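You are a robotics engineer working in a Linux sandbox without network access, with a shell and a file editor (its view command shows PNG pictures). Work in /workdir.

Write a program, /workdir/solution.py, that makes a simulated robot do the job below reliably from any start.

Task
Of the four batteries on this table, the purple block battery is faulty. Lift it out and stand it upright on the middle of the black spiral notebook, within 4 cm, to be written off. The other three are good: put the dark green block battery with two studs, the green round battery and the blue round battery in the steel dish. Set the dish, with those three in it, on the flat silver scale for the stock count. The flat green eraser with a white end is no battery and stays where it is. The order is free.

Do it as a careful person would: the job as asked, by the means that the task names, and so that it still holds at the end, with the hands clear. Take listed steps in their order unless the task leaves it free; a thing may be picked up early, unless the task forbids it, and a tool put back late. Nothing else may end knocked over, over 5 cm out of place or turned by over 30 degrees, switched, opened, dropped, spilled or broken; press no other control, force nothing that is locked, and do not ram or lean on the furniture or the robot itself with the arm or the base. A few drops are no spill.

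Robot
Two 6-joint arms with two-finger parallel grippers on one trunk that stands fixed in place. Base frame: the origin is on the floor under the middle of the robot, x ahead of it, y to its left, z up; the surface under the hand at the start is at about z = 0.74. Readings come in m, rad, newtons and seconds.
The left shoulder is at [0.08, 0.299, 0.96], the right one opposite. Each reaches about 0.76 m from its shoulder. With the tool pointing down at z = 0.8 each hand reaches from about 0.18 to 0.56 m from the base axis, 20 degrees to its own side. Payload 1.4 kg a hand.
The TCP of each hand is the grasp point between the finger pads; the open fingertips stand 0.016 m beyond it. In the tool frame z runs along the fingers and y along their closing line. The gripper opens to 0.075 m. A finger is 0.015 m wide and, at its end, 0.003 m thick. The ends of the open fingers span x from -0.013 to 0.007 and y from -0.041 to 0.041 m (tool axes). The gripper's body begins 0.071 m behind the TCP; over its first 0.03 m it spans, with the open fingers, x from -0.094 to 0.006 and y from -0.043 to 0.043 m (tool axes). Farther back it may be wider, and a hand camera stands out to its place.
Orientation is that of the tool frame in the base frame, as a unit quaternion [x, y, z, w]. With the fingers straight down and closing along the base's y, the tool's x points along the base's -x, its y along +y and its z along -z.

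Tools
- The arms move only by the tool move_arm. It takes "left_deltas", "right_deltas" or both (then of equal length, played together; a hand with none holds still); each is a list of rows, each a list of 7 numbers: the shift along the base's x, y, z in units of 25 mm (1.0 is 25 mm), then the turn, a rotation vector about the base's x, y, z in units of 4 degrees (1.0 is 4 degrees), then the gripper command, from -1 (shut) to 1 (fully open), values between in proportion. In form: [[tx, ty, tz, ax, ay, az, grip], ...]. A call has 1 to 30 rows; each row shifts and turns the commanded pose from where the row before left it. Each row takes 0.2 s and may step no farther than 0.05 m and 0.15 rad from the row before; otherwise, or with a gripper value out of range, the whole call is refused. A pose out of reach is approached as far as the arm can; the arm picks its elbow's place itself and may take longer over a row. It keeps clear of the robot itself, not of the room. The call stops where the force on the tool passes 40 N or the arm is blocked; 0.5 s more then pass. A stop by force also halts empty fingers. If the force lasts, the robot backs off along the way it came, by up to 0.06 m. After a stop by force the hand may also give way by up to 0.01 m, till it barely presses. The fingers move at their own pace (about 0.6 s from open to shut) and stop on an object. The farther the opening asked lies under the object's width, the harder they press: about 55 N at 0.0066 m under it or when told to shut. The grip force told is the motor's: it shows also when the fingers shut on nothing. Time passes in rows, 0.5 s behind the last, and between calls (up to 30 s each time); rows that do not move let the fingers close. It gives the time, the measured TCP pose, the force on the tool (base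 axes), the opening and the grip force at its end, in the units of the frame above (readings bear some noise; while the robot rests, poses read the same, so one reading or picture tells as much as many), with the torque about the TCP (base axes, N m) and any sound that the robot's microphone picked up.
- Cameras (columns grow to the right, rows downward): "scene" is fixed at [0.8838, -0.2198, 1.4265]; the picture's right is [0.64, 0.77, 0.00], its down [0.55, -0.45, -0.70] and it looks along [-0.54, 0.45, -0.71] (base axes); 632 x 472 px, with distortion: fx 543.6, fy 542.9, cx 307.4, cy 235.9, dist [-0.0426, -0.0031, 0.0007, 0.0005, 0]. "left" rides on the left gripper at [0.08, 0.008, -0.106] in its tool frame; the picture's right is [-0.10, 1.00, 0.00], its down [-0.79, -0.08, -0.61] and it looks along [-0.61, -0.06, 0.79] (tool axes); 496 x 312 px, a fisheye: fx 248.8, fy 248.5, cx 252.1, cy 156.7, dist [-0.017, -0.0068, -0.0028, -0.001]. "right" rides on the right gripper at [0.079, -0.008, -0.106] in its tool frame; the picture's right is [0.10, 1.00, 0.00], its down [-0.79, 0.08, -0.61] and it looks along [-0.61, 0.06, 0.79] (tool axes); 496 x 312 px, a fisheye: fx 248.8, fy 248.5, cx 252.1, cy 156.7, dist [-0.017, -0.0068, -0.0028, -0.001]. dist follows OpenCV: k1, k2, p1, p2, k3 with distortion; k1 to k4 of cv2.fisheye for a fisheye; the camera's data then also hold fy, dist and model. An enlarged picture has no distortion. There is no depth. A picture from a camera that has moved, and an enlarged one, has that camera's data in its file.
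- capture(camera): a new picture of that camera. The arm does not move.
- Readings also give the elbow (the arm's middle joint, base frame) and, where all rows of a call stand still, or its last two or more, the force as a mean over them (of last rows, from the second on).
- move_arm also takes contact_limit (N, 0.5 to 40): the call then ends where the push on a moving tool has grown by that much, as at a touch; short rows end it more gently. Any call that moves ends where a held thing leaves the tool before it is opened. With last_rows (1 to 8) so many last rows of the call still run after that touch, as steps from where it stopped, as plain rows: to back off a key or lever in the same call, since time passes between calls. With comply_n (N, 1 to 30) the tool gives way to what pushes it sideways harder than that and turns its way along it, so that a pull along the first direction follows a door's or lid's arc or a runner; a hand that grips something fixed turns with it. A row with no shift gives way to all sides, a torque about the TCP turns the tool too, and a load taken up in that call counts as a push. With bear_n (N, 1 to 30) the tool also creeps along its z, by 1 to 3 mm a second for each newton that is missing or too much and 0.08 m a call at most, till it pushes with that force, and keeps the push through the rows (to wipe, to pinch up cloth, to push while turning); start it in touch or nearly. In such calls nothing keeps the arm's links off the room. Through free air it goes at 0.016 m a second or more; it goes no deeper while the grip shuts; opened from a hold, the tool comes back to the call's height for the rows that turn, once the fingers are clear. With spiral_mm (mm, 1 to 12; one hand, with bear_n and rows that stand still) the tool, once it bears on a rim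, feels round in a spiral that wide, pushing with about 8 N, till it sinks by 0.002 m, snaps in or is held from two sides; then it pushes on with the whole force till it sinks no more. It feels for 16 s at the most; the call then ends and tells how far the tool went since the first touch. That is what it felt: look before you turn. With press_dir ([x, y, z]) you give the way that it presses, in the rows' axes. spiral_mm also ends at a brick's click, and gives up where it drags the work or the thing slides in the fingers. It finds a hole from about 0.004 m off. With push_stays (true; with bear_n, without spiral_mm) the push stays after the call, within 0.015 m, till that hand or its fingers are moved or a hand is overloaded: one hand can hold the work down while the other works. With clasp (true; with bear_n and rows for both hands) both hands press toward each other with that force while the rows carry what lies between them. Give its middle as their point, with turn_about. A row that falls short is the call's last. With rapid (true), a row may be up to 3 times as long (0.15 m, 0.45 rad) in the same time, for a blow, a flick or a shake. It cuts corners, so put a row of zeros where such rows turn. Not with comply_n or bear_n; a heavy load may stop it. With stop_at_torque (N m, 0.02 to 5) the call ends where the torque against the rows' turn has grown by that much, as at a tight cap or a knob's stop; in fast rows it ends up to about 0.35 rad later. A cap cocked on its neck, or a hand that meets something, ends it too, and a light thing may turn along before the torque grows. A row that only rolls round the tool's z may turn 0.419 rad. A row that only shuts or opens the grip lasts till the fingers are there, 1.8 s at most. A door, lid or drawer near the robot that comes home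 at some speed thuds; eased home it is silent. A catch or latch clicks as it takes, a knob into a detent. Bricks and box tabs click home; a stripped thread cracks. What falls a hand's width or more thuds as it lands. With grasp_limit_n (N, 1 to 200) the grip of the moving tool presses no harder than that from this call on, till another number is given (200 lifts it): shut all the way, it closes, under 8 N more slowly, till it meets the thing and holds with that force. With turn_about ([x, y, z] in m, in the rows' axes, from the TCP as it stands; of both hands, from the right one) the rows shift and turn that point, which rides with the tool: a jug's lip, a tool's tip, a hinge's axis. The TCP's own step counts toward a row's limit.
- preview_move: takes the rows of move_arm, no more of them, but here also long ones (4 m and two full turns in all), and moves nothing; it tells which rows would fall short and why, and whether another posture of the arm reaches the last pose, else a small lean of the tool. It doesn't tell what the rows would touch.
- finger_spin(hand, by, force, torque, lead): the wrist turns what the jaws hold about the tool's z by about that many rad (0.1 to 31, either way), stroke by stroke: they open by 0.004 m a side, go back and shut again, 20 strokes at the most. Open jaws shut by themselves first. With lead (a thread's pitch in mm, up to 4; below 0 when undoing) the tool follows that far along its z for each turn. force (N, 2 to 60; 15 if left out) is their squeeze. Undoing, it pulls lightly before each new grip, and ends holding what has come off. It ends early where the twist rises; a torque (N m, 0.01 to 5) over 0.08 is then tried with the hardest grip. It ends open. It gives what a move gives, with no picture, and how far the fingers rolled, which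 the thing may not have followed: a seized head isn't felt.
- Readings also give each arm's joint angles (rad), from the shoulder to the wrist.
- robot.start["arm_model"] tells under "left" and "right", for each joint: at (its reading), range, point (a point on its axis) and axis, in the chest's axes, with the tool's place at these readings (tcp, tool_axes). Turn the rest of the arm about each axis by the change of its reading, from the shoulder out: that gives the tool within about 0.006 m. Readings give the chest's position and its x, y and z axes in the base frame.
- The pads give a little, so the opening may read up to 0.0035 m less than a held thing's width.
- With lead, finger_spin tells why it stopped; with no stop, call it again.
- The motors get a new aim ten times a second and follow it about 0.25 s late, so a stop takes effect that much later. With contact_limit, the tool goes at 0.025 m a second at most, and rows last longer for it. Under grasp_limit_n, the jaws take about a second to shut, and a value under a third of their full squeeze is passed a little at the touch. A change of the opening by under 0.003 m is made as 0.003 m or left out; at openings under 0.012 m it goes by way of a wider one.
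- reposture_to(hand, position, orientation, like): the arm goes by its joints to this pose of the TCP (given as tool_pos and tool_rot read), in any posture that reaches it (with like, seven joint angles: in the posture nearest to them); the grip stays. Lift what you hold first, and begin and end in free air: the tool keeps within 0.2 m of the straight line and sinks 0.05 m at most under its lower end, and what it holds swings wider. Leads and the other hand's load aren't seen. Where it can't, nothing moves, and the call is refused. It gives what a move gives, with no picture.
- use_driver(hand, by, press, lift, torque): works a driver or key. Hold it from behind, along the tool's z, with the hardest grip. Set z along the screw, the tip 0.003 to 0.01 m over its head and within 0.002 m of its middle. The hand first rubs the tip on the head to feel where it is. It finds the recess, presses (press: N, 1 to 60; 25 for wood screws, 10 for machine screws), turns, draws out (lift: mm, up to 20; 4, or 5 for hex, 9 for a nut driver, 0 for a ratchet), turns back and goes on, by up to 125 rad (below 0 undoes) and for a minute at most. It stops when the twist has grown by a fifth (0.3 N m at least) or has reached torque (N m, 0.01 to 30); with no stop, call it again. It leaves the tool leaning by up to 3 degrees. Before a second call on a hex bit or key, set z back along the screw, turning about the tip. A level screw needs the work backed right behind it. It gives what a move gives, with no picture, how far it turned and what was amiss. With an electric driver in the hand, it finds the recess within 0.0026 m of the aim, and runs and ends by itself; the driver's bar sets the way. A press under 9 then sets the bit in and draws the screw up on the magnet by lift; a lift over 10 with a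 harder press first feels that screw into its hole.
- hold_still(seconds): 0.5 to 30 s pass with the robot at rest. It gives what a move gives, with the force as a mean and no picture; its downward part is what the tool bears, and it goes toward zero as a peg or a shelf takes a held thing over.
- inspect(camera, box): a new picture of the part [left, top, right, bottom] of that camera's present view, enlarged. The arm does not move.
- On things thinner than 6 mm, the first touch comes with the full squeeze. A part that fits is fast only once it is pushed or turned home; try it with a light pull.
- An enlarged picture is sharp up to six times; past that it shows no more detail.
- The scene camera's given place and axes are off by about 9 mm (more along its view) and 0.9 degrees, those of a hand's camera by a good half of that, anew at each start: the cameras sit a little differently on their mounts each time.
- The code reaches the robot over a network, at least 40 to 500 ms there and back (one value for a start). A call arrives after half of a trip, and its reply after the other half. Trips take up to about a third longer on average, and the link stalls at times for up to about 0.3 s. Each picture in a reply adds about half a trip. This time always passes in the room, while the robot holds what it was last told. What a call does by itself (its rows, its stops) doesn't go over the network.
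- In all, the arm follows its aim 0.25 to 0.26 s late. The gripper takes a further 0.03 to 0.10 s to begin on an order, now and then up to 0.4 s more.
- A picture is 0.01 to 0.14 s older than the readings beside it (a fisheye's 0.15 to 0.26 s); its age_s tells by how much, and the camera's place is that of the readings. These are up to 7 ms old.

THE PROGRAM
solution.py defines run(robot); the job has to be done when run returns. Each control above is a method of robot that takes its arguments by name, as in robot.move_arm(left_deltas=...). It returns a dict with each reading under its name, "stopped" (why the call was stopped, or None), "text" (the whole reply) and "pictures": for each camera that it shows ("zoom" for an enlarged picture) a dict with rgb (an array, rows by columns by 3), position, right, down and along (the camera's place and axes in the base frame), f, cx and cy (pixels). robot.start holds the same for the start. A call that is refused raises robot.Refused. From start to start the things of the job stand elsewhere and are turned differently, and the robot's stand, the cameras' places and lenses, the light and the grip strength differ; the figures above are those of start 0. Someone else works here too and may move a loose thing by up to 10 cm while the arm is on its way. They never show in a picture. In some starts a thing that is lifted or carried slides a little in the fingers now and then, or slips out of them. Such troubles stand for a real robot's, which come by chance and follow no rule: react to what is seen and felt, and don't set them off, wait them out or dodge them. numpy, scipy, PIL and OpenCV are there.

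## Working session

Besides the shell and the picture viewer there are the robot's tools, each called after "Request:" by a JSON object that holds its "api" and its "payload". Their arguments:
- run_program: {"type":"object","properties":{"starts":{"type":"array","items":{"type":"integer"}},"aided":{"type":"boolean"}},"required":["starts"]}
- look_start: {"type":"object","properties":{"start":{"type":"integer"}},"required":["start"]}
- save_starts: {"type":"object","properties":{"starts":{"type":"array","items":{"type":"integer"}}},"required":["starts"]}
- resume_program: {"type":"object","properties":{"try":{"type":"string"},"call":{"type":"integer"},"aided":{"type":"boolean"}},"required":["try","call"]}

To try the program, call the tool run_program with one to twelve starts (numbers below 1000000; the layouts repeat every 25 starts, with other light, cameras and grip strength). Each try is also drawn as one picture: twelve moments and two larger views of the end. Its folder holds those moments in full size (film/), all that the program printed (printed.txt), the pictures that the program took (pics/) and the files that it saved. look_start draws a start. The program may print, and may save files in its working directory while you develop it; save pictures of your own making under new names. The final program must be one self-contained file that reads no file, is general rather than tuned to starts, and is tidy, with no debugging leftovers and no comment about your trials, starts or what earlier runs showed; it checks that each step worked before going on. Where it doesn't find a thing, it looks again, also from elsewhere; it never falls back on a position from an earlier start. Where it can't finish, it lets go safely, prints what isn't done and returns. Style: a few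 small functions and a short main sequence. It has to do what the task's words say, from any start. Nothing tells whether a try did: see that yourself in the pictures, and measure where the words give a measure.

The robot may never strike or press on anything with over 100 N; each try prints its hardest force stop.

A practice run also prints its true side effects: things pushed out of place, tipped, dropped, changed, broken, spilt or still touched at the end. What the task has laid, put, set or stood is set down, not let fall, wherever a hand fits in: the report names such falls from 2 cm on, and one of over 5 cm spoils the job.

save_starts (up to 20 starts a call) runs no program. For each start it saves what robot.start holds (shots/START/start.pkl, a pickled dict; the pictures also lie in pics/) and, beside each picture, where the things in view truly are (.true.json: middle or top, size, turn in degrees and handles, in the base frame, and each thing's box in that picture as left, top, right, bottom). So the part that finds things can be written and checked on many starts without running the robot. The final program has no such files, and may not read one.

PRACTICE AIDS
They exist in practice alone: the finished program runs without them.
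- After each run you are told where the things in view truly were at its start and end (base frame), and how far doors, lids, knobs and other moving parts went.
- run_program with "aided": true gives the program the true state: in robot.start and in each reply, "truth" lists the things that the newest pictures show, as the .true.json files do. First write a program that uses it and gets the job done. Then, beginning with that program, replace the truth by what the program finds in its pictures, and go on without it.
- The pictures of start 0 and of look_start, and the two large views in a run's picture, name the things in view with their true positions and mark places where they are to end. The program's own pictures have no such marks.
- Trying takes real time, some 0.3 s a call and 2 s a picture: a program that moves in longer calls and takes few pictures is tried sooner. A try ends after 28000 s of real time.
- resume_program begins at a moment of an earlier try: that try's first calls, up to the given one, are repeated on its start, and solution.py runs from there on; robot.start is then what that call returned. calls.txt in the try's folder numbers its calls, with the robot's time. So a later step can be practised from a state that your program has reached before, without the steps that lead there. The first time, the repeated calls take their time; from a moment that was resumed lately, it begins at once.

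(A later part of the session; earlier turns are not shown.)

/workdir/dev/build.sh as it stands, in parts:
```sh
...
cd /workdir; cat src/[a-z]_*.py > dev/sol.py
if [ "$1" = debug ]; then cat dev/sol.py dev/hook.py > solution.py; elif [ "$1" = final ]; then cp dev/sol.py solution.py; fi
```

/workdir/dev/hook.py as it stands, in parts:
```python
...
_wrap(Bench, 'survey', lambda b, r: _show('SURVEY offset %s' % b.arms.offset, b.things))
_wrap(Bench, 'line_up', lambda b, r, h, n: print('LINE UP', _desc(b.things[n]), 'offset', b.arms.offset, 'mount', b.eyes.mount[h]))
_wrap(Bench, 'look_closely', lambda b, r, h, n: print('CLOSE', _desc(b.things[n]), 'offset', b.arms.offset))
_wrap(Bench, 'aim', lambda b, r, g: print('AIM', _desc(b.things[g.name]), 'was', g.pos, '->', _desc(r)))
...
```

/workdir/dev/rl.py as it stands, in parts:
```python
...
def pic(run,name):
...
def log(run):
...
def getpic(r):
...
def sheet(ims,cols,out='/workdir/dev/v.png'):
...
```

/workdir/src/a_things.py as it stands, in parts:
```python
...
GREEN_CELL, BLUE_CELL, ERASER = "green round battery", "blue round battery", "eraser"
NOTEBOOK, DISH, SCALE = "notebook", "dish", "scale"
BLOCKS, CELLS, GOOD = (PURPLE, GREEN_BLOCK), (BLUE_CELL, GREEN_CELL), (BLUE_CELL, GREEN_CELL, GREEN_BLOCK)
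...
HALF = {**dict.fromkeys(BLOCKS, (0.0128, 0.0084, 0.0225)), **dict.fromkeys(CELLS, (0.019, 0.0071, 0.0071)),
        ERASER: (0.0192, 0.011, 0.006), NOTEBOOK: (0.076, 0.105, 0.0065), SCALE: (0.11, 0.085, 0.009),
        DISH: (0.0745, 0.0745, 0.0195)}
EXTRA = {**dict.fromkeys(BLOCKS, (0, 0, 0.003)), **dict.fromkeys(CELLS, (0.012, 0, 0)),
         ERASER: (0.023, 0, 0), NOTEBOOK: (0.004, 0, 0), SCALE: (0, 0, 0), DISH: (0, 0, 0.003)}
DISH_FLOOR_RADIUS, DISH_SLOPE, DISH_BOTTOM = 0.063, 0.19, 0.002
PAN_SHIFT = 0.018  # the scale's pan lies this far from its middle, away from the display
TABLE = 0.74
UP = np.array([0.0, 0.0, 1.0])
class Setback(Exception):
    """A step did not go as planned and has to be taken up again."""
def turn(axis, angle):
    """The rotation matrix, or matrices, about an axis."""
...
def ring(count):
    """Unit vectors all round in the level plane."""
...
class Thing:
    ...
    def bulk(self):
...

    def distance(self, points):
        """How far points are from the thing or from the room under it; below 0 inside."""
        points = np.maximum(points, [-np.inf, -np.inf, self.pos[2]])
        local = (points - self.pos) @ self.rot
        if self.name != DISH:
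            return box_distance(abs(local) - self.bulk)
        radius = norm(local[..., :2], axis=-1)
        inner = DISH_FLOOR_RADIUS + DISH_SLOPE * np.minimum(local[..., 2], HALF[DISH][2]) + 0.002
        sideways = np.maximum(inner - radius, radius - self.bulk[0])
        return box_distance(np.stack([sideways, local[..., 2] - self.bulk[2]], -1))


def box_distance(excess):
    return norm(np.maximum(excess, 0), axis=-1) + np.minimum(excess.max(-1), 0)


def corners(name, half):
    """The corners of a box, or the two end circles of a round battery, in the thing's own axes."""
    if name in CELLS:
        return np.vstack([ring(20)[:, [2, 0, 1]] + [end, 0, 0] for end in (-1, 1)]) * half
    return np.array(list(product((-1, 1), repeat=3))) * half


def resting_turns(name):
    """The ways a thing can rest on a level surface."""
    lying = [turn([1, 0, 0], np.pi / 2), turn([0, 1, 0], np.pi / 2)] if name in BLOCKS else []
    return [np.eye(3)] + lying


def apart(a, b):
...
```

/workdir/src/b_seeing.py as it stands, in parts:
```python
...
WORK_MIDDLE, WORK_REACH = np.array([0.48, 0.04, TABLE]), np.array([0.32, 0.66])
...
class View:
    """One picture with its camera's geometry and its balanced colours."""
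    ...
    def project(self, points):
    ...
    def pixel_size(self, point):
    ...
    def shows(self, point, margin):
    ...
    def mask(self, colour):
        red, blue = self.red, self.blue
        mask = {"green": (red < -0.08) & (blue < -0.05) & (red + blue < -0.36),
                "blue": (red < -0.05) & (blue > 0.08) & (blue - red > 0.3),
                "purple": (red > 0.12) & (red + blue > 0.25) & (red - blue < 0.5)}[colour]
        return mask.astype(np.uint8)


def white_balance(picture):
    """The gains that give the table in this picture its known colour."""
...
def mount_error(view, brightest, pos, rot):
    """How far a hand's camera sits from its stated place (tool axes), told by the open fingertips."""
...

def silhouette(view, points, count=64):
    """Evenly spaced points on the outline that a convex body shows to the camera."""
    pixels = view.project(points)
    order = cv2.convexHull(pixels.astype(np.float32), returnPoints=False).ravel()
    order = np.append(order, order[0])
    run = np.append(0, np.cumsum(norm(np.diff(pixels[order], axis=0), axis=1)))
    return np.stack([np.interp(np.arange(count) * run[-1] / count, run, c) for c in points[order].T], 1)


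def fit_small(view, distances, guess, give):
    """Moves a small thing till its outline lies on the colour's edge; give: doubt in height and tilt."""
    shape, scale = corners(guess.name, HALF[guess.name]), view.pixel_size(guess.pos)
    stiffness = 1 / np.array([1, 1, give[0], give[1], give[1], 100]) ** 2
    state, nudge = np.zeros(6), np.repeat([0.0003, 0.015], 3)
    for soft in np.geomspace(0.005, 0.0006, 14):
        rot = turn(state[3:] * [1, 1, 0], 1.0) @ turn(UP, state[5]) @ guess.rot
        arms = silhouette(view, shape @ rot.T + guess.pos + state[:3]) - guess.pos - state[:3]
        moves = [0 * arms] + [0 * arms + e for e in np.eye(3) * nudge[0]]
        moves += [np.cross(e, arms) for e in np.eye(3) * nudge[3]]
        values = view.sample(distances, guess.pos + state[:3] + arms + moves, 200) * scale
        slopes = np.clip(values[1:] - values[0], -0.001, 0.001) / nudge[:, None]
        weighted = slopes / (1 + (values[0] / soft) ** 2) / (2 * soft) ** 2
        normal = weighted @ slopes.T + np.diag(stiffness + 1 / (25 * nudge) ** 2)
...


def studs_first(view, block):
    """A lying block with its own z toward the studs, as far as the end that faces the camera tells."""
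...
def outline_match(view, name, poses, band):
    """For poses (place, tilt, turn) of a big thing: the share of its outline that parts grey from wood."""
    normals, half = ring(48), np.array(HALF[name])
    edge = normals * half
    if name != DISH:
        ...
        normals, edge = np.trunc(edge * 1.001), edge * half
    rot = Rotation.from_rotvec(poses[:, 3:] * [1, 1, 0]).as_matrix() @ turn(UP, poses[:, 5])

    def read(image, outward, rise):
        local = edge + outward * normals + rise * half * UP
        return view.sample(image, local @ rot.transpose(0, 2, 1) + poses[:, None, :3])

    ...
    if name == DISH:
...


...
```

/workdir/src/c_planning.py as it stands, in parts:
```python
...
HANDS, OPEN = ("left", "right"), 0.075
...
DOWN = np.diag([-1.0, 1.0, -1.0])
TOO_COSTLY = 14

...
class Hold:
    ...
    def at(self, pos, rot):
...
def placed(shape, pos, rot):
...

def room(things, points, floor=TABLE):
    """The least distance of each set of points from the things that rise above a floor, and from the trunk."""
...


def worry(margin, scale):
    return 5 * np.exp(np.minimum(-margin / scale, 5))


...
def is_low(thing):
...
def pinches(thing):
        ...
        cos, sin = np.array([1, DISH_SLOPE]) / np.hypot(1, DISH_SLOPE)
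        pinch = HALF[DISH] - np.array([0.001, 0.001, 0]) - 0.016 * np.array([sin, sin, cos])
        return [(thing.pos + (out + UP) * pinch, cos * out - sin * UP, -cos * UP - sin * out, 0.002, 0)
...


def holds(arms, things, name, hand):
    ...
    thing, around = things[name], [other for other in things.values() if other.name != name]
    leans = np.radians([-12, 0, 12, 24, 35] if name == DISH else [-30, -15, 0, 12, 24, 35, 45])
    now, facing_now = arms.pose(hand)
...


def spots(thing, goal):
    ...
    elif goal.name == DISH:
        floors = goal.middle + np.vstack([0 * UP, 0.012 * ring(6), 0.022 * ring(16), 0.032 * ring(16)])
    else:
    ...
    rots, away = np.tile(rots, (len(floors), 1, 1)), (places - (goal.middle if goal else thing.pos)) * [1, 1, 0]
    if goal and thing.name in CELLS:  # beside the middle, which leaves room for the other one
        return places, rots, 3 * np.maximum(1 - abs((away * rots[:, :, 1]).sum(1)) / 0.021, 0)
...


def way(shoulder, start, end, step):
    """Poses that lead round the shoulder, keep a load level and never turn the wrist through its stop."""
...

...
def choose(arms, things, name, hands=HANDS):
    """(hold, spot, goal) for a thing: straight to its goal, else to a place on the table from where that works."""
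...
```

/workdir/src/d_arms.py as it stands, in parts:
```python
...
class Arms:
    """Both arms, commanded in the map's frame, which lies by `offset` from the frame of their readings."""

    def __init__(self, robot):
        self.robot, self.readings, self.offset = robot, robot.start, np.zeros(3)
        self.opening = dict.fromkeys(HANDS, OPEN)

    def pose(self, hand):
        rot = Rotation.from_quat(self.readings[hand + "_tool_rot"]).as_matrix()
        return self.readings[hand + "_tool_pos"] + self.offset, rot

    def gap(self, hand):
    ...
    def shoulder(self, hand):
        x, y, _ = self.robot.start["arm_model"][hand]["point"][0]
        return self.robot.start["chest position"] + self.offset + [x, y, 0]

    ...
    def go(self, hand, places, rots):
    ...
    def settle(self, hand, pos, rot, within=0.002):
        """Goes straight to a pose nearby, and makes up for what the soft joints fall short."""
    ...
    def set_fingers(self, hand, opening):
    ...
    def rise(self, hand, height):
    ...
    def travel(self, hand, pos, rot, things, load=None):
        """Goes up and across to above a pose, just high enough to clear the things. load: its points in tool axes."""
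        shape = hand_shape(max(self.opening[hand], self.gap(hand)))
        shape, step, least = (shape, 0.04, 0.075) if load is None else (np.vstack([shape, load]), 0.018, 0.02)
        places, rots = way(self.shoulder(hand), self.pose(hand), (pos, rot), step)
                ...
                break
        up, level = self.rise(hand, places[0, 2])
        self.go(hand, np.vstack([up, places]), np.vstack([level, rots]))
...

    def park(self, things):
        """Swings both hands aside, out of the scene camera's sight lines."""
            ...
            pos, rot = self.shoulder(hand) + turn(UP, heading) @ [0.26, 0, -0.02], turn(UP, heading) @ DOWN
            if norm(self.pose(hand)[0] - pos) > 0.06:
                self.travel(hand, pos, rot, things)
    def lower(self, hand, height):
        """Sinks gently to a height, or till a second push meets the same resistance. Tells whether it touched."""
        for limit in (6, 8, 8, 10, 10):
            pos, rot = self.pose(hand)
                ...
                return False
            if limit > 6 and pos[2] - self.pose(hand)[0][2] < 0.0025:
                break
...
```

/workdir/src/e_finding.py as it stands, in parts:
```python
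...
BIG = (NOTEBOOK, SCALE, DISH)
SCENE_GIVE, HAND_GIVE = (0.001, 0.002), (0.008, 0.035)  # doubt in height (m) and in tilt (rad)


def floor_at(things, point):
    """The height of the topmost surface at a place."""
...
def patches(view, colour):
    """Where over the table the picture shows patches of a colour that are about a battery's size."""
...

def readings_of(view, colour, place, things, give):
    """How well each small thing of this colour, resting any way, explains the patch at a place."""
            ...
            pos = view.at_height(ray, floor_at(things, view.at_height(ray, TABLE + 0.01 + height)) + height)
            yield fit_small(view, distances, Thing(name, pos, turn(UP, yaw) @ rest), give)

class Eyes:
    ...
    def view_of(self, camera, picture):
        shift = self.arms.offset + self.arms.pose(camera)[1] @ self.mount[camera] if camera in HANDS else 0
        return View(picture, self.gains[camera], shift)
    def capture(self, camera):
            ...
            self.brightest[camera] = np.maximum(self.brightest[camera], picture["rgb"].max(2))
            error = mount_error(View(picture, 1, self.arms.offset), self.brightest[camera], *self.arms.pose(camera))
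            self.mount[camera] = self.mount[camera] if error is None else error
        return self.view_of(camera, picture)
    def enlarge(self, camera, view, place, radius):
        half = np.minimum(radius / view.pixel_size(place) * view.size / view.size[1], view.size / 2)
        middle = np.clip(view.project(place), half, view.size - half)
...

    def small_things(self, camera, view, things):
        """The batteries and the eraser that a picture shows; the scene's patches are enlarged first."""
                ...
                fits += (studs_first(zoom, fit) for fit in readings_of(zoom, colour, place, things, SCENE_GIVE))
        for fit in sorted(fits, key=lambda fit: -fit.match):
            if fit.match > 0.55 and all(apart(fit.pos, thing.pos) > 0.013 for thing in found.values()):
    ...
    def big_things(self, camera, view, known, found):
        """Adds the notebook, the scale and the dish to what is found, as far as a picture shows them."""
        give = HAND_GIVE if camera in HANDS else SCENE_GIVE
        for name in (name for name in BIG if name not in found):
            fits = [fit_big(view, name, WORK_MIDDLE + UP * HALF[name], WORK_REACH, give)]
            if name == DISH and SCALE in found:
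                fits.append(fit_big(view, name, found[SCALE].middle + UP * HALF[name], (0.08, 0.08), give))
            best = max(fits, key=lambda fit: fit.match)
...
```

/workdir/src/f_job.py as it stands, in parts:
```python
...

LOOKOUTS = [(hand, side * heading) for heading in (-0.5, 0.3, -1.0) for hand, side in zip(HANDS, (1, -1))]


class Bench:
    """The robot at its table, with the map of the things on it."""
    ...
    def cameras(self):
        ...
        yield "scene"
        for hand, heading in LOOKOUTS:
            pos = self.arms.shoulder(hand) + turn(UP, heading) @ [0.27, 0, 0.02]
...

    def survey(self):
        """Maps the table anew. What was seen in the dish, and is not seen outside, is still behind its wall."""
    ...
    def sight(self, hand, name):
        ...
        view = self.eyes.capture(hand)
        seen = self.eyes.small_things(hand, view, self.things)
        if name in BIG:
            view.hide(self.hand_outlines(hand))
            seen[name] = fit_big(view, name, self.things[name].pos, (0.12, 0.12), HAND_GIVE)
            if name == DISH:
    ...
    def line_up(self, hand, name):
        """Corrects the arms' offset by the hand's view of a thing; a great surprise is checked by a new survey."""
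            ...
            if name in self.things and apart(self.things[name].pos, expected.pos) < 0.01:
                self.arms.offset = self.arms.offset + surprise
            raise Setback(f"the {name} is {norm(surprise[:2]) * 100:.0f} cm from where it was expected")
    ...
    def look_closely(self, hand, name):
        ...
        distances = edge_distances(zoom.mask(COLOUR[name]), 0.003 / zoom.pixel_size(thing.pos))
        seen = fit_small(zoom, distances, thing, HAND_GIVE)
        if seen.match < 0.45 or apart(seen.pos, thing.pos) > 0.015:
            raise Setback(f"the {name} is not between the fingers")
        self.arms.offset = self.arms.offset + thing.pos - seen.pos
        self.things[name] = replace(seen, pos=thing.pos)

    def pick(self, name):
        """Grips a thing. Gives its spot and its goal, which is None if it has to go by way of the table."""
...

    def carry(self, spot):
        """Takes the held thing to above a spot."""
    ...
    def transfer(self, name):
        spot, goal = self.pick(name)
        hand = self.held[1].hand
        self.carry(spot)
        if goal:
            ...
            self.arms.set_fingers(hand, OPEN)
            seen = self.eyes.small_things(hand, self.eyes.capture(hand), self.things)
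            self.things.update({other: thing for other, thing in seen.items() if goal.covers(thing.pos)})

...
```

View /workdir/dev/v.png

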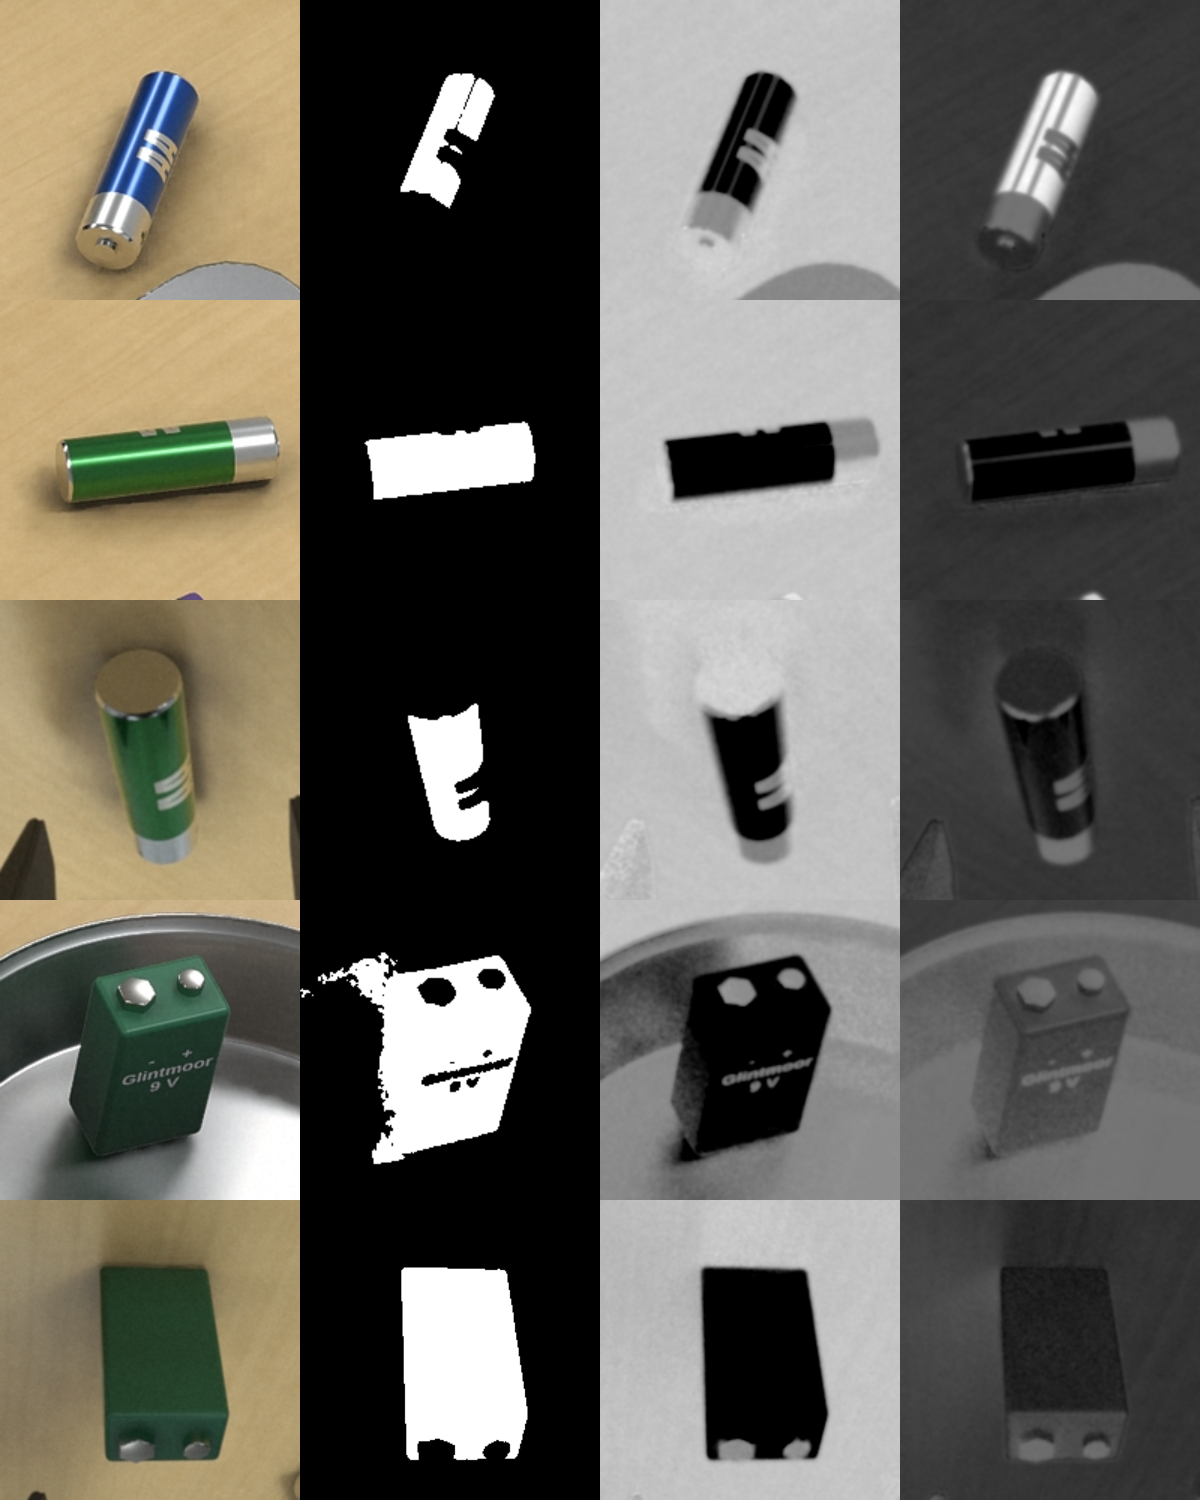

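```bash
cd /workdir; python3 - <<'E'
def sub(p,a,b,n=1):
    s=open(p).read(); assert a in s,(p,a); open(p,'w').write(s.replace(a,b) if n==0 else s.replace(a,b,n))
def cut(p,a,b,new):
    s=open(p).read(); i=s.index(a); j=s.index(b,i) if b else len(s); open(p,'w').write(s[:i]+new+s[j:])
A,B,C,D,E,F=['src/'+n for n in('a_things.py','b_seeing.py','c_planning.py','d_arms.py','e_finding.py','f_job.py')]
sub(A,'DISH: (0.0745, 0.0745, 0.0195)}','DISH: (0.074, 0.074, 0.021)}')
sub(A,'DISH: (0, 0, 0.003)}','DISH: (0.001, 0.001, 0)}')
sub(A,'DISH_FLOOR_RADIUS, DISH_SLOPE, DISH_BOTTOM = 0.063, 0.19, 0.002','DISH_INNER, DISH_SLOPE, DISH_BOTTOM = 0.0645, 0.25, 0.014  # inner radius at half height, flare, floor\'s height')
cut(A,'    def distance(self, points):','def box_distance','''    def distance(self, points, hollow):
        """How far points are from the thing or from the room under it; below 0 inside."""
        local = (np.maximum(points, [-np.inf, -np.inf, self.pos[2]]) - self.pos) @ self.rot
        if self.name != DISH:
            return box_distance(abs(local) - self.bulk)
        radius = norm(local[..., :2], axis=-1)
        inner = hollow * (DISH_INNER + DISH_SLOPE * np.minimum(local[..., 2], HALF[DISH][2]))
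        sideways = np.maximum(inner - radius, radius - self.bulk[0])
        return box_distance(np.stack([sideways, local[..., 2] - self.bulk[2]], -1))


''')
cut(A,'def corners(','def resting_turns','')
sub(B,'(red < -0.08) & (blue < -0.05) & (red + blue < -0.36)','(red + 0.46 * blue < -0.2) & (blue < -0.05) & (red + blue < -0.34)')
cut(B,'def silhouette(','def fit_small','''def silhouette(view, name, pos, rot, count=64):
    """Evenly spaced points on the outline of a thing's coloured part; a round battery's flanks and ends mirror."""
    if name in CELLS:
        _, y, z = (view.origin - pos) @ rot / norm(view.origin - pos)
        arc = np.arctan2(z, y) + np.linspace(-1, 1, 9) * np.arccos(min(0.25 / np.hypot(y, z), 0.8))
        end = np.c_[np.ones(9), np.cos(arc), np.sin(arc)]
        points = np.vstack([end, end[::-1] * [-1, 1, 1]]) * HALF[name] @ rot.T + pos
    else:
        points = np.array(list(product((-1, 1), repeat=3))) * HALF[name] @ rot.T + pos
        points = points[cv2.convexHull(view.project(points).astype(np.float32), returnPoints=False).ravel()]
    points = np.vstack([points, points[:1]])
    run = np.append(0, np.cumsum(norm(np.diff(view.project(points), axis=0), axis=1)))
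    return np.stack([np.interp(np.arange(count) * run[-1] / count, run, c) for c in points.T], 1)


''')
sub(B,'shape, scale = corners(guess.name, HALF[guess.name]), view.pixel_size(guess.pos)','scale = view.pixel_size(guess.pos)')
sub(B,'silhouette(view, shape @ rot.T + guess.pos + state[:3])','silhouette(view, guess.name, guess.pos + state[:3], rot)')

cut(C,'def room(','def worry','''def room(things, points, floor=TABLE, hollow=True):
    """The least distance of each set of points from the things that rise above a floor, and from the trunk."""
    gaps = [thing.distance(points, hollow) for thing in things if thing.top > floor + 0.004]
    trunk = box_distance(np.stack([points[..., 0], abs(points[..., 1]), points[..., 2]], -1) - TRUNK_CORNER)
    return np.min([trunk, *gaps], (0, -1))


''')
sub(C,'TOO_COSTLY = 14','TRUNK_CORNER = np.array([0.155, 0.45, 0.86])\nTOO_COSTLY = 14')
sub(C,'''    return 5 * np.exp(np.minimum(-margin / scale, 5))''','''    """A cost that grows as a margin shrinks, and is endless where there is none."""
    return np.where(margin > 0, 5 * np.exp(-abs(margin) / scale), np.inf)''')
sub(C,"pinch = HALF[DISH] - np.array([0.001, 0.001, 0]) - 0.016 * np.array([sin, sin, cos])","pinch = HALF[DISH] - np.array([0.002, 0.002, 0]) - 0.013 * np.array([sin, sin, cos])")
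sub(C,"[-30, -15, 0, 12, 24, 35, 45])","[-30, -15, 0, 12, 24, 35] + [45] * (name in BLOCKS))")
cut(C,"    if goal and thing.name in CELLS:","def way(",'''    if goal and thing.name in CELLS:  # side by side, with room between them
        along, across = (abs((away * rots[:, :, k]).sum(1)) for k in (0, 1))
        return places, rots, 120 * abs(across - 0.027) + 60 * along
    return places, rots, norm(away, axis=1) * (3 if goal is None else 80 if goal.name == DISH else 150)


''')
sub(C,"np.vstack([0 * UP, 0.012 * ring(6), 0.022 * ring(16), 0.032 * ring(16)])","np.vstack([0 * UP, 0.01 * ring(6), 0.019 * ring(12), 0.027 * ring(24), 0.036 * ring(16)])")

sub(D,'''commanded in the map's frame, which lies by `offset` from the frame of their readings."""''','''commanded in the map's frame, which lies by an offset from the frame of each arm's readings."""''')
sub(D,'''        self.robot, self.readings, self.offset = robot, robot.start, np.zeros(3)
''','''        self.robot, self.readings = robot, robot.start
        self.offset, self.measured = dict.fromkeys(HANDS, np.zeros(3)), set()
''')
sub(D,'''    def pose(self, hand):''','''    def correct(self, hand, error):
        """Shifts a hand's offset; the other one's goes along till it has been measured itself."""
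        self.measured.add(hand)
        for other in {hand} | set(HANDS) - self.measured:
            self.offset[other] = self.offset[other] + error

    def pose(self, hand):''')
sub(D,'+ self.offset, rot','+ self.offset[hand], rot'); sub(D,'+ self.offset + [x, y, 0]','+ self.offset[hand] + [x, y, 0]')
cut(D,'        shape, step, least =','        up, level','''        shape, step, least = (shape, 0.04, 0.085) if load is None else (np.vstack([shape, load]), 0.018, 0.028)
        places, rots = way(self.shoulder(hand), self.pose(hand), (pos, rot), step)
        lifts = np.arange(0, 0.2, 0.004)
        points = placed(shape, places + lifts[:, None, None] * UP, rots)
        clear = (points[..., 2].min(-1) > TABLE + least) & (room(things, points, hollow=False) > 0.028)
        steps = abs(np.subtract.outer(*[np.arange(len(places))] * 2))
        places[:, 2] = np.max(places[:, 2] + lifts[clear.argmax(0)] - 0.6 * step * np.maximum(steps - 1, 0), 1)
''')
sub(D,'(6, 8, 8, 10, 10)','(6, 12, 12, 14, 14)'); sub(D,'< 0.0025:','< 0.003:')

sub(E,'self.arms.offset + self.arms.pose','self.arms.offset[camera] + self.arms.pose')
sub(E,'''            error = mount_error(View(picture, 1, self.arms.offset), self.brightest[camera], *self.arms.pose(camera))
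''','''            stated = View(picture, shift=self.arms.offset[camera])
            error = mount_error(stated, self.brightest[camera], *self.arms.pose(camera))
''')
sub(E,'half = np.minimum(radius / view.pixel_size(place) * view.size / view.size[1], view.size / 2)','half = min(radius / view.pixel_size(place), view.size[1] / 2)')
cut(E,'    def small_things(','        for fit in sorted','''    def small_things(self, camera, view, things, near=WORK_MIDDLE, within=1.0):
        """The batteries and the eraser that a picture shows near a place, each told by its enlarged outline."""
        fits, zooms, found = [], [], {}
        for colour in ("green", "blue", "purple"):
            for place in (place for place in patches(view, colour) if apart(place, near) < within):
                zoom = next((zoom for zoom in zooms if zoom.shows(place, 0.035)), None)
                if zoom is None:
                    zoom = self.enlarge(camera, view, place, 0.06)
                    zooms.append(zoom)
                fits += readings_of(zoom, colour, place, things, camera)
''')
sub(E,"def readings_of(view, colour, place, things, give):","def readings_of(view, colour, place, things, camera):")
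sub(E,"yield fit_small(view, distances, Thing(name, pos, turn(UP, yaw) @ rest), give)","yield studs_first(view, fit_small(view, distances, Thing(name, pos, turn(UP, yaw) @ rest), give(camera, name)))")
cut(E,"SCENE_GIVE, HAND_GIVE","def floor_at",'''

def give(camera, name):
    """The doubt in a thing's height (m) and tilt (rad), as far as its outline is to settle them."""
    return (0.001, 0.002) if camera == "scene" else (0.002 if name in CELLS else 0.008, 0.035)


''')
sub(E,'        give = HAND_GIVE if camera in HANDS else SCENE_GIVE\n','')
sub(E,'WORK_REACH, give)]','WORK_REACH, give(camera, name))]'); sub(E,'(0.08, 0.08), give))','(0.08, 0.08), give(camera, name)))')

cut(F,'LOOKOUTS =','class Bench','''LOOKOUTS = {"left": (0.4, -0.3, -1.0), "right": (1.0, 0.3, -0.4)}  # headings from the shoulder


''')
cut(F,'        for hand, heading in LOOKOUTS:','    def survey','''        for hand in HANDS:
            for heading in LOOKOUTS[hand]:
                self.arms.park(self.things.values(), but=hand)
                self.arms.opening[hand] = OPEN
                pos = self.arms.shoulder(hand) + turn(UP, heading) @ [0.3, 0, 0.02]
                self.arms.travel(hand, pos, turn(UP, heading) @ DOWN, self.things.values())
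                yield hand

''')
sub(D,'def park(self, things):','def park(self, things, but=None):'); sub(D,'if norm(self.pose(hand)[0] - pos) > 0.06:','if hand != but and norm(self.pose(hand)[0] - pos) > 0.08:')
sub(F,'seen = self.eyes.small_things(hand, view, self.things)','seen = {} if self.held else self.eyes.small_things(hand, view, self.things, self.things[name].pos, 0.14)')
sub(F,'(0.12, 0.12), HAND_GIVE)','(0.12, 0.12), give(hand, name))')
sub(F,'fit_small(zoom, distances, thing, HAND_GIVE)','fit_small(zoom, distances, thing, give(hand, name))')
sub(F,'self.arms.offset = self.arms.offset + surprise','self.arms.correct(hand, surprise)',0)
sub(F,'self.arms.offset = self.arms.offset + thing.pos - seen.pos','self.arms.correct(hand, thing.pos - seen.pos)')
sub(F,'apart(seen.pos, thing.pos) > 0.015','apart(seen.pos, thing.pos) > 0.025')
cut(F,'    def pick(self','    def carry(','''    def approach(self, name):
        """Brings a hand to above a thing. Gives the hold, the spot and the goal, which is None for the bare table."""
        hands = HANDS
        for _ in range(4):
            hold, spot, goal = choose(self.arms, self.things, name, hands)
            pos, rot = hold.at(self.things[name].pos, self.things[name].rot)
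            now, facing_now = self.arms.pose(hold.hand)
            if hands != HANDS and apart(pos, now) < 0.03 and (rot.T @ facing_now).trace() > 2.9:
                break
            hands, self.arms.opening[hold.hand] = [hold.hand], OPEN
            self.arms.travel(hold.hand, pos, rot, self.things.values())
            self.line_up(hold.hand, name)
        return hold, spot, goal

    def grip(self, name, hold):
        """Lowers the open fingers round a thing, to the touch if it lies flat, and shuts them."""
        arms, hand, low = self.arms, hold.hand, is_low(self.things[name])
        arms.opening[hand] = hold.gap
        for _ in range(3):
            pos, rot = hold.at(self.things[name].pos, self.things[name].rot)
            height = self.things[name].top + 0.032
            arms.settle(hand, np.append(pos[:2], max(height, arms.pose(hand)[0][2])), rot, 0.004)
            arms.lower(hand, height)
            (self.line_up if name == DISH else self.look_closely)(hand, name)
            pos, rot = hold.at(self.things[name].pos, self.things[name].rot)
            arms.settle(hand, np.append(pos[:2], arms.pose(hand)[0][2]), rot)
            touched = arms.lower(hand, pos[2] - 0.025 * low)
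            miss = arms.pose(hand)[0][2] - pos[2]
            if abs(miss) < 0.008 and (touched or not low):
                self.held = name, hold
                arms.set_fingers(hand, 0)
                if -0.005 < arms.gap(hand) - hold.width < 0.006:
                    return
                raise Setback(f"the fingers did not close on the {name}")
            arms.go(hand, *arms.rise(hand, height + miss))
            arms.correct(hand, -UP * np.clip(miss, -0.02, 0.012) * low)
        raise Setback(f"the fingers do not get down round the {name}")

''')
sub(F,'''        spot, goal = self.pick(name)
        hand = self.held[1].hand
''','''        hold, spot, goal = self.approach(name)
        hand = hold.hand
        self.grip(name, hold)
''')
sub(F,"self.eyes.capture(hand), self.things)\n            self.things.update({other: thing","self.eyes.capture(hand), self.things, spot.pos, 0.1)\n            self.things.update({other: thing")
sub('dev/hook.py',"'offset', b.arms.offset, 'mount'","'offset', b.arms.offset[h], 'mount'"); sub('dev/hook.py',"'offset', b.arms.offset))","'offset', b.arms.offset[h]))")
E
bash dev/build.sh debug; cd dev; python3 t_plan.py 0 25 | cut -c1-330
cat > t_zoom.py <<'E'
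from rl import *
L=log(5); g=S.white_balance(pic(5,'000_scene')); gl=S.white_balance(pic(5,'000_left')); ims=[]
for k,gg,col,place,cam in((7,g,'blue',(.383,.12,.755),'scene'),(5,g,'green',(.39,.307,.755),'scene'),(6,g,'green',(.349,.026,.755),'scene'),(4,g,'green',(.294,.2,.76),'scene'),(79,gl,'green',(.389,.318,.735),'left'),(227,gl,'green',(.295,.198,.755),'left')):
    p=getpic(L[k-1][2]); v=S.View(p,gg); fits=sorted(S.readings_of(v,col,np.array(place),{},cam),key=lambda f:-f.match); best={}
    for f in fits: best.setdefault((f.name,round(abs(f.rot[2,2]))),f)
    print(k,[(n,round(f.match,2)) for n,f in best.items()],fits[0].pos)
    im=p['rgb'].copy(); f=fits[0]
    for q in v.project(S.silhouette(v,f.name,f.pos,f.rot)): cv2.circle(im,tuple((q+.5).astype(int)),1,(255,0,0),-1)
    c=v.project(f.pos).astype(int); ims.append(cv2.resize(im[max(0,c[1]-110):c[1]+110,c[0]-110:c[0]+110],(400,400)))
sheet(ims,3)
E
python3 t_zoom.py
```

```text
 0 | l ln12 w17+32 sl1.01/0.58 rm28/172 c0.2 0s | l ln24 w14+22 sl0.68/0.60 rm12/19 c2.7 0s | l ln24 w14+32 sl0.62/0.59 rm25/18 c1.4 0s | l ln15 w17+32 sl0.76/0.23 rm70/8 c5.0 0s | l ln14 w2+32 sl0.72/0.80 rm13/238 c0.7 1s
 1 | l ln 0 w17+32 sl0.54/0.58 rm48/202 c0.1 0s | l ln35 w14+32 sl0.48/0.34 rm16/13 c4.4 0s | l ln35 w14+32 sl0.82/0.35 rm36/13 c4.1 0s | l ln35 w17+32 sl0.71/0.26 rm21/4 c7.4 0s | r ln18 w2+32 sl0.46/0.76 rm13/297 c1.0 1s
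 2 | l ln12 w17+32 sl0.70/1.01 rm22/170 c0.2 0s | r ln12 w14+32 sl0.52/0.42 rm36/19 c0.8 0s | r ln24 w14+32 sl0.97/0.50 rm46/18 c1.5 0s | r ln24 w17+32 sl0.74/0.61 rm48/13 c4.2 0s | r ln14 w2+32 sl0.75/0.91 rm12/229 c0.8 1s
 3 | r ln15 w17+32 sl0.69/0.17 rm10/117 c1.8 0s | r ln12 w14+32 sl0.66/0.73 rm27/19 c2.0 0s | r ln12 w14+32 sl0.52/0.50 rm47/20 c0.7 0s | r ln12 w17+32 sl0.41/0.41 rm20/10 c3.8 0s | r ln14 w2+32 sl0.88/0.79 rm13/254 c0.8 1s
 4 | l ln12 w17+32 sl0.92/0.46 rm35/133 c0.2 0s | r ln15 w14+22 sl0.79/0.14 rm11/5 c5.4 0s | r ln35 w14+32 sl0.74/0.46 rm50/14 c3.4 0s | r ln35 w17+32 sl0.19/0.47 rm11/11 c7.9 0s | r ln14 w2+32 sl0.65/0.78 rm13/257 c0.8 1s
 5 | l ln 0 w26+32 sl0.53/0.45 rm22/145 c0.9 0s | l ln 0 w14+32 sl0.83/0.70 rm26/12 c1.0 0s | l ln12 w14+32 sl0.81/0.53 rm13/18 c1.1 0s | l ln12 w17+32 sl0.50/0.76 rm43/9 c3.3 0s | l ln14 w2+32 sl0.56/0.43 rm13/247 c0.8 1s
 6 | l ln 0 w17+32 sl0.58/0.60 rm28/167 c0.1 0s | l ln24 w50+25 sl0.99/0.42 rm14/10 c7.9 0s | l ln35 w14+32 sl0.41/0.29 rm60/19 c5.8 0s | l ln35 w17+32 sl0.56/0.52 rm37/13 c5.2 0s | l ln18 w2+32 sl0.45/0.30 rm13/210 c1.2 1s
 7 | l ln 0 w17+32 sl0.50/0.64 rm21/188 c0.6 0s | l ln12 w14+32 sl1.01/0.63 rm34/19 c0.6 0s | l ln12 w14+32 sl0.37/0.29 rm53/19 c2.3 0s | l ln15 w26+32 sl0.47/0.20 rm46/7 c4.3 0s | l ln14 w2+32 sl0.97/0.38 rm13/196 c1.1 1s
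 8 | l ln15 w17+32 sl0.66/0.60 rm50/157 c0.6 0s | l ln15 w14+32 sl0.54/0.26 rm14/3 c3.9 0s | l ln24 w14+32 sl0.60/0.38 rm62/18 c2.0 0s | l ln24 w26+32 sl0.27/0.58 rm14/10 c3.9 0s | l ln14 w2+32 sl0.94/0.67 rm13/179 c0.7 1s
 9 | l ln12 w26+32 sl0.29/0.88 rm30/111 c1.3 0s | r ln12 w14+32 sl0.29/0.42 rm39/20 c1.9 0s | r ln24 w14+32 sl0.68/0.48 rm14/19 c2.1 0s | r ln24 w17+32 sl0.48/0.56 rm20/10 c4.5 0s | r ln14 w2+32 sl0.86/0.88 rm13/258 c0.7 1s
10 | l ln 0 w17+32 sl0.62/0.80 rm25/135 c0.9 0s | r ln 0 w14+32 sl0.47/0.35 rm21/12 c1.7 0s | r ln24 w14+32 sl0.79/0.46 rm39/19 c1.6 0s | r ln24 w17+32 sl0.38/0.65 rm51/13 c4.0 0s | r ln14 w2+32 sl0.72/0.98 rm13/248 c0.7 1s
11 | l ln 0 w17+32 sl0.27/0.48 rm15/142 c1.3 0s | r ln 0 w14+32 sl0.49/0.82 rm23/11 c1.3 0s | r ln12 w14+32 sl0.83/0.91 rm42/18 c0.5 0s | r ln 0 w26+32 sl0.28/0.66 rm15/7 c3.9 0s | r ln18 w2+32 sl0.55/1.00 rm27/186 c0.5 1s
12 | l ln 0 w17+32 sl0.74/0.63 rm39/147 c1.0 0s | FAIL blue round battery | FAIL green round battery | l ln45 w17+32 sl0.96/0.26 rm44/26 c7.3 0s | r ln37 w2+32 sl0.12/1.13 rm33/265 c7.1 1s
13 | l ln15 w17+32 sl0.51/0.68 rm32/141 c0.5 0s | l ln12 w14+32 sl0.80/1.01 rm22/19 c0.8 0s | l ln12 w14+32 sl0.41/1.01 rm23/19 c1.3 0s | l ln12 w26+32 sl0.48/0.48 rm53/8 c3.0 0s | l ln14 w2+32 sl0.69/0.85 rm13/183 c0.8 1s
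14 | l ln15 w17+32 sl0.62/0.22 rm46/146 c1.4 0s | l ln24 w14+32 sl0.93/0.32 rm24/18 c1.9 0s | l ln24 w14+32 sl0.98/0.30 rm33/18 c2.0 0s | r ln35 w17+32 sl0.61/0.46 rm68/13 c5.5 0s | r ln14 w2+32 sl0.47/0.75 rm12/250 c0.9 1s
15 | l ln 0 w17+32 sl0.78/0.80 rm22/155 c0.1 0s | r ln15 w14+32 sl0.78/0.39 rm10/3 c4.2 0s | r ln24 w14+32 sl0.87/0.44 rm50/19 c2.0 0s | r ln15 w17+32 sl0.61/0.24 rm45/8 c5.2 0s | r ln14 w2+32 sl0.61/0.81 rm12/203 c0.9 1s
16 | l ln 0 w17+32 sl0.63/0.66 rm20/84 c0.2 0s | r ln12 w14+13 sl0.22/1.01 rm7/19 c5.3 0s | r ln15 w14+32 sl0.47/0.50 rm22/6 c3.5 0s | r ln 0 w17+32 sl0.46/0.70 rm19/12 c4.0 0s | r ln14 w2+32 sl0.86/0.81 rm20/115 c0.4 1s
17 | l ln12 w17+32 sl0.51/0.97 rm27/154 c0.2 0s | r ln15 w14+32 sl0.40/0.20 rm22/4 c4.5 0s | r ln24 w14+32 sl0.92/0.22 rm30/14 c4.0 0s | r ln30 w17+32 sl0.38/0.14 rm79/6 c7.6 0s | r ln14 w2+32 sl0.78/0.84 rm12/203 c0.8 1s
18 | l ln 0 w17+32 sl0.75/0.66 rm26/210 c0.6 0s | l ln24 w14+32 sl0.89/0.38 rm13/18 c2.1 0s | r ln24 w14+32 sl0.94/0.38 rm46/18 c1.6 0s | l ln35 w17+32 sl0.99/0.35 rm26/14 c5.1 0s | r ln14 w2+32 sl0.43/0.88 rm19/193 c0.5 1s
19 | l ln 0 w17+32 sl0.79/0.68 rm16/147 c1.2 0s | l ln24 w14+32 sl1.00/0.21 rm6/16 c5.9 0s | r ln35 w14+32 sl0.74/0.33 rm32/11 c4.6 0s | l ln35 w26+32 sl0.59/0.47 rm21/14 c5.7 0s | r ln14 w2+32 sl0.64/0.91 rm15/162 c0.6 1s
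20 | l ln 0 w17+32 sl0.84/0.62 rm21/91 c0.5 0s | l ln24 w14+32 sl0.75/0.52 rm14/19 c2.0 0s | l ln24 w14+32 sl0.65/0.55 rm68/17 c1.6 0s | l ln24 w17+32 sl1.04/0.47 rm36/4 c4.7 0s | r ln14 w2+32 sl0.57/0.76 rm13/250 c0.8 1s
21 | l ln 0 w17+32 sl0.53/0.78 rm35/167 c0.1 0s | r ln12 w14+32 sl0.33/0.46 rm27/20 c1.8 0s | r ln24 w14+32 sl0.36/0.58 rm40/17 c1.6 0s | r ln24 w17+32 sl0.50/0.59 rm52/10 c4.2 0s | r ln14 w2+32 sl0.91/0.88 rm13/201 c0.7 1s
22 | l ln35 w26+32 sl0.35/0.88 rm16/169 c3.8 0s | r ln12 w14+32 sl0.69/0.69 rm11/20 c2.2 0s | r ln12 w14+32 sl0.43/0.42 rm66/19 c2.4 0s | r ln12 w17+32 sl0.65/0.43 rm58/9 c3.7 0s | r ln14 w2+32 sl0.86/0.96 rm13/258 c0.7 1s
23 | l ln 0 w26+32 sl0.90/0.41 rm40/117 c1.0 0s | r ln24 w14+32 sl0.48/0.48 rm10/18 c3.3 0s | r ln24 w14+32 sl0.68/0.43 rm42/18 c3.5 0s | r ln24 w17+32 sl0.97/0.40 rm70/4 c5.0 0s | r ln14 w2+32 sl0.73/0.90 rm12/254 c0.8 1s
24 | l ln 0 w17+32 sl0.62/0.47 rm59/182 c0.1 0s | r ln24 w14+32 sl0.41/0.25 rm15/17 c3.7 0s | r ln35 w50+25 sl0.41/0.33 rm56/11 c9.2 0s | r ln24 w17+32 sl0.55/0.30 rm30/13 c5.1 0s | r ln14 w2+22 sl0.70/0.96 rm14/252 c1.2 1s
7 [(('blue round battery', 1), np.float64(0.81))] [0.3794 0.1212 0.7468]
5 [(('green round battery', 1), np.float64(0.99)), (('eraser', 1), np.float64(0.44)), (('green block battery', 0), np.float64(0.33)), (('green block battery', 1), np.float64(0.16))] [0.3895 0.3059 0.7471]
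6 [(('eraser', 1), np.float64(0.83)), (('green round battery', 1), np.float64(0.61)), (('green block battery', 0), np.float64(0.25)), (('green block battery', 1), np.float64(0.21))] [0.3494 0.0256 0.746 ]
4 [(('green block battery', 1), np.float64(0.83)), (('green block battery', 0), np.float64(0.58)), (('green round battery', 1), np.float64(0.42)), (('eraser', 1), np.float64(0.38))] [0.2944 0.1989 0.7625]
79 [(('green round battery', 1), np.float64(0.91)), (('eraser', 1), np.float64(0.43)), (('green block battery', 0), np.float64(0.31)), (('green block battery', 1), np.float64(0.18))] [0.3869 0.3104 0.7449]
227 [(('green block battery', 1), np.float64(0.93)), (('green block battery', 0), np.float64(0.76)), (('eraser', 1), np.float64(0.72)), (('green round battery', 1), np.float64(0.41))] [0.2939 0.1978 0.754 ]
```

View /workdir/dev/v.png

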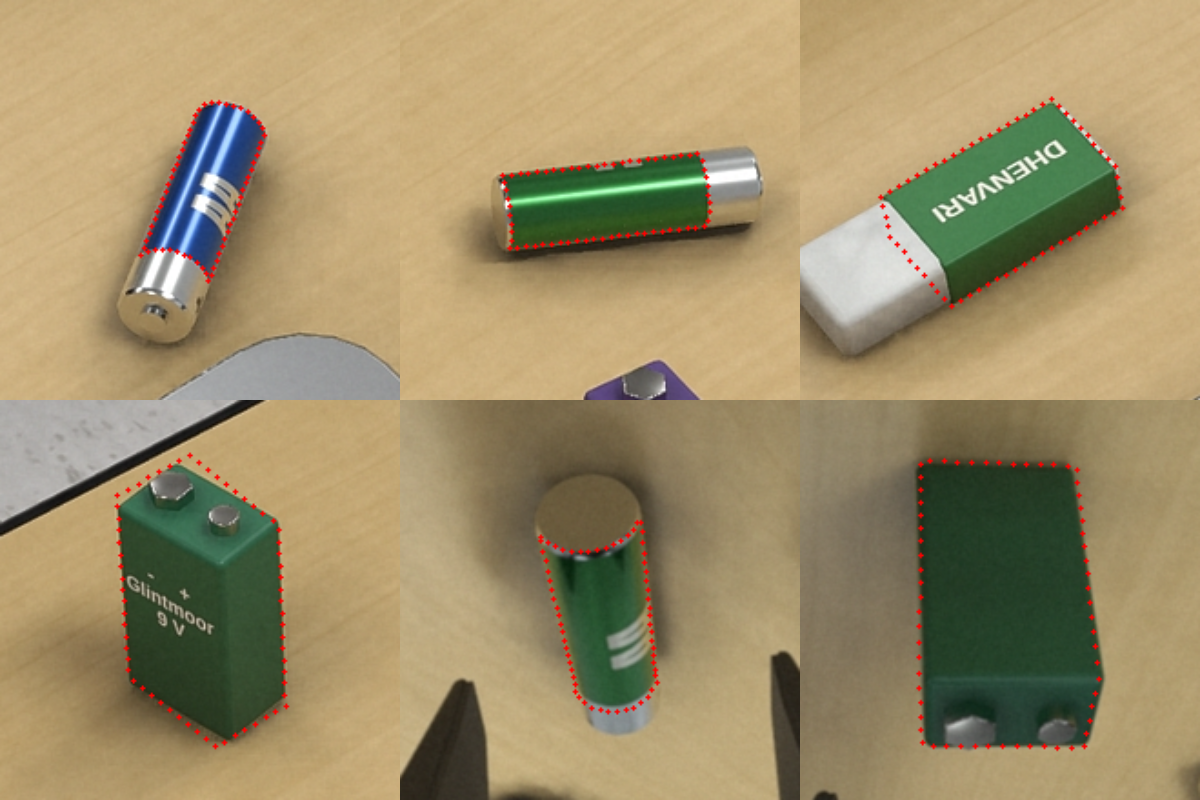

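```bash
cd /workdir; cat > dev/ed.py <<'E'
def sub(p,a,b,n=1):
    s=open(p).read(); assert a in s,(p,a); open(p,'w').write(s.replace(a,b) if n==0 else s.replace(a,b,n))
def cut(p,a,b,new):
    s=open(p).read(); i=s.index(a); j=s.index(b,i) if b else len(s); open(p,'w').write(s[:i]+new+s[j:])
A,B,C,D,E,F=['/workdir/src/'+n for n in('a_things.py','b_seeing.py','c_planning.py','d_arms.py','e_finding.py','f_job.py')]
H='/workdir/dev/hook.py'
E
cd dev; python3 - <<'E'
from ed import *
cut(B,'def silhouette(','    points = np.vstack([points, points[:1]])','''def perimeter(is_round):
    """Points all round a unit circle or square in the level plane, and the outward normals there."""
    normals = ring(48)
    edge = normals if is_round else normals / abs(normals).max(1, keepdims=True)
    return edge, normals if is_round else np.trunc(edge * 1.001)


def silhouette(view, name, pos, rot, count=64):
    """Evenly spaced points on the outline of a thing's coloured part: a whole block, or the near side of a sleeve."""
    if name in BLOCKS:
        points = np.array(list(product((-1, 1), repeat=3))) * HALF[name] @ rot.T + pos
        points = points[cv2.convexHull(view.project(points).astype(np.float32), returnPoints=False).ravel()]
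    else:
        edge, normals = (np.roll(values, 1, 1) for values in perimeter(name in CELLS))
        facing_us = normals @ ((view.origin - pos) @ rot) / norm(view.origin - pos)
        shown = facing_us > min(0.25 * (name in CELLS), facing_us.max() / 2)  # glossy flanks mirror the table
        shown |= (name == ERASER) & (abs(normals).sum(1) > 1) & (np.roll(shown, 1) | np.roll(shown, -1))
        end = np.roll(edge, -facing_us.argmin(), 0)[np.roll(shown, -facing_us.argmin())]
        points = np.vstack([end + [1, 0, 0], end[::-1] - [1, 0, 0]]) * HALF[name] @ rot.T + pos
''')
cut(B,'    normals, half = ring(48)','    rot = Rotation','''    (edge, normals), half = perimeter(name == DISH), np.array(HALF[name])
''')
sub(B,'local = edge + outward * normals + rise * half * UP','local = (edge + rise * UP) * half + outward * normals')
E
bash build.sh debug; python3 t_zoom.py
```

```text
7 [(('blue round battery', 1), np.float64(0.86))] [0.3794 0.1212 0.7468]
5 [(('green round battery', 1), np.float64(0.99)), (('eraser', 1), np.float64(0.56)), (('green block battery', 0), np.float64(0.33)), (('green block battery', 1), np.float64(0.16))] [0.3895 0.3059 0.7471]
6 [(('eraser', 1), np.float64(0.99)), (('green round battery', 1), np.float64(0.6)), (('green block battery', 0), np.float64(0.25)), (('green block battery', 1), np.float64(0.21))] [0.3494 0.0255 0.746 ]
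4 [(('green block battery', 1), np.float64(0.83)), (('green block battery', 0), np.float64(0.58)), (('eraser', 1), np.float64(0.48)), (('green round battery', 1), np.float64(0.41))] [0.2944 0.1989 0.7625]
79 [(('green round battery', 1), np.float64(0.94)), (('eraser', 1), np.float64(0.5)), (('green block battery', 0), np.float64(0.31)), (('green block battery', 1), np.float64(0.18))] [0.3865 0.3098 0.7454]
227 [(('green block battery', 1), np.float64(0.93)), (('green block battery', 0), np.float64(0.76)), (('eraser', 1), np.float64(0.55)), (('green round battery', 1), np.float64(0.41))] [0.2939 0.1978 0.754 ]
```

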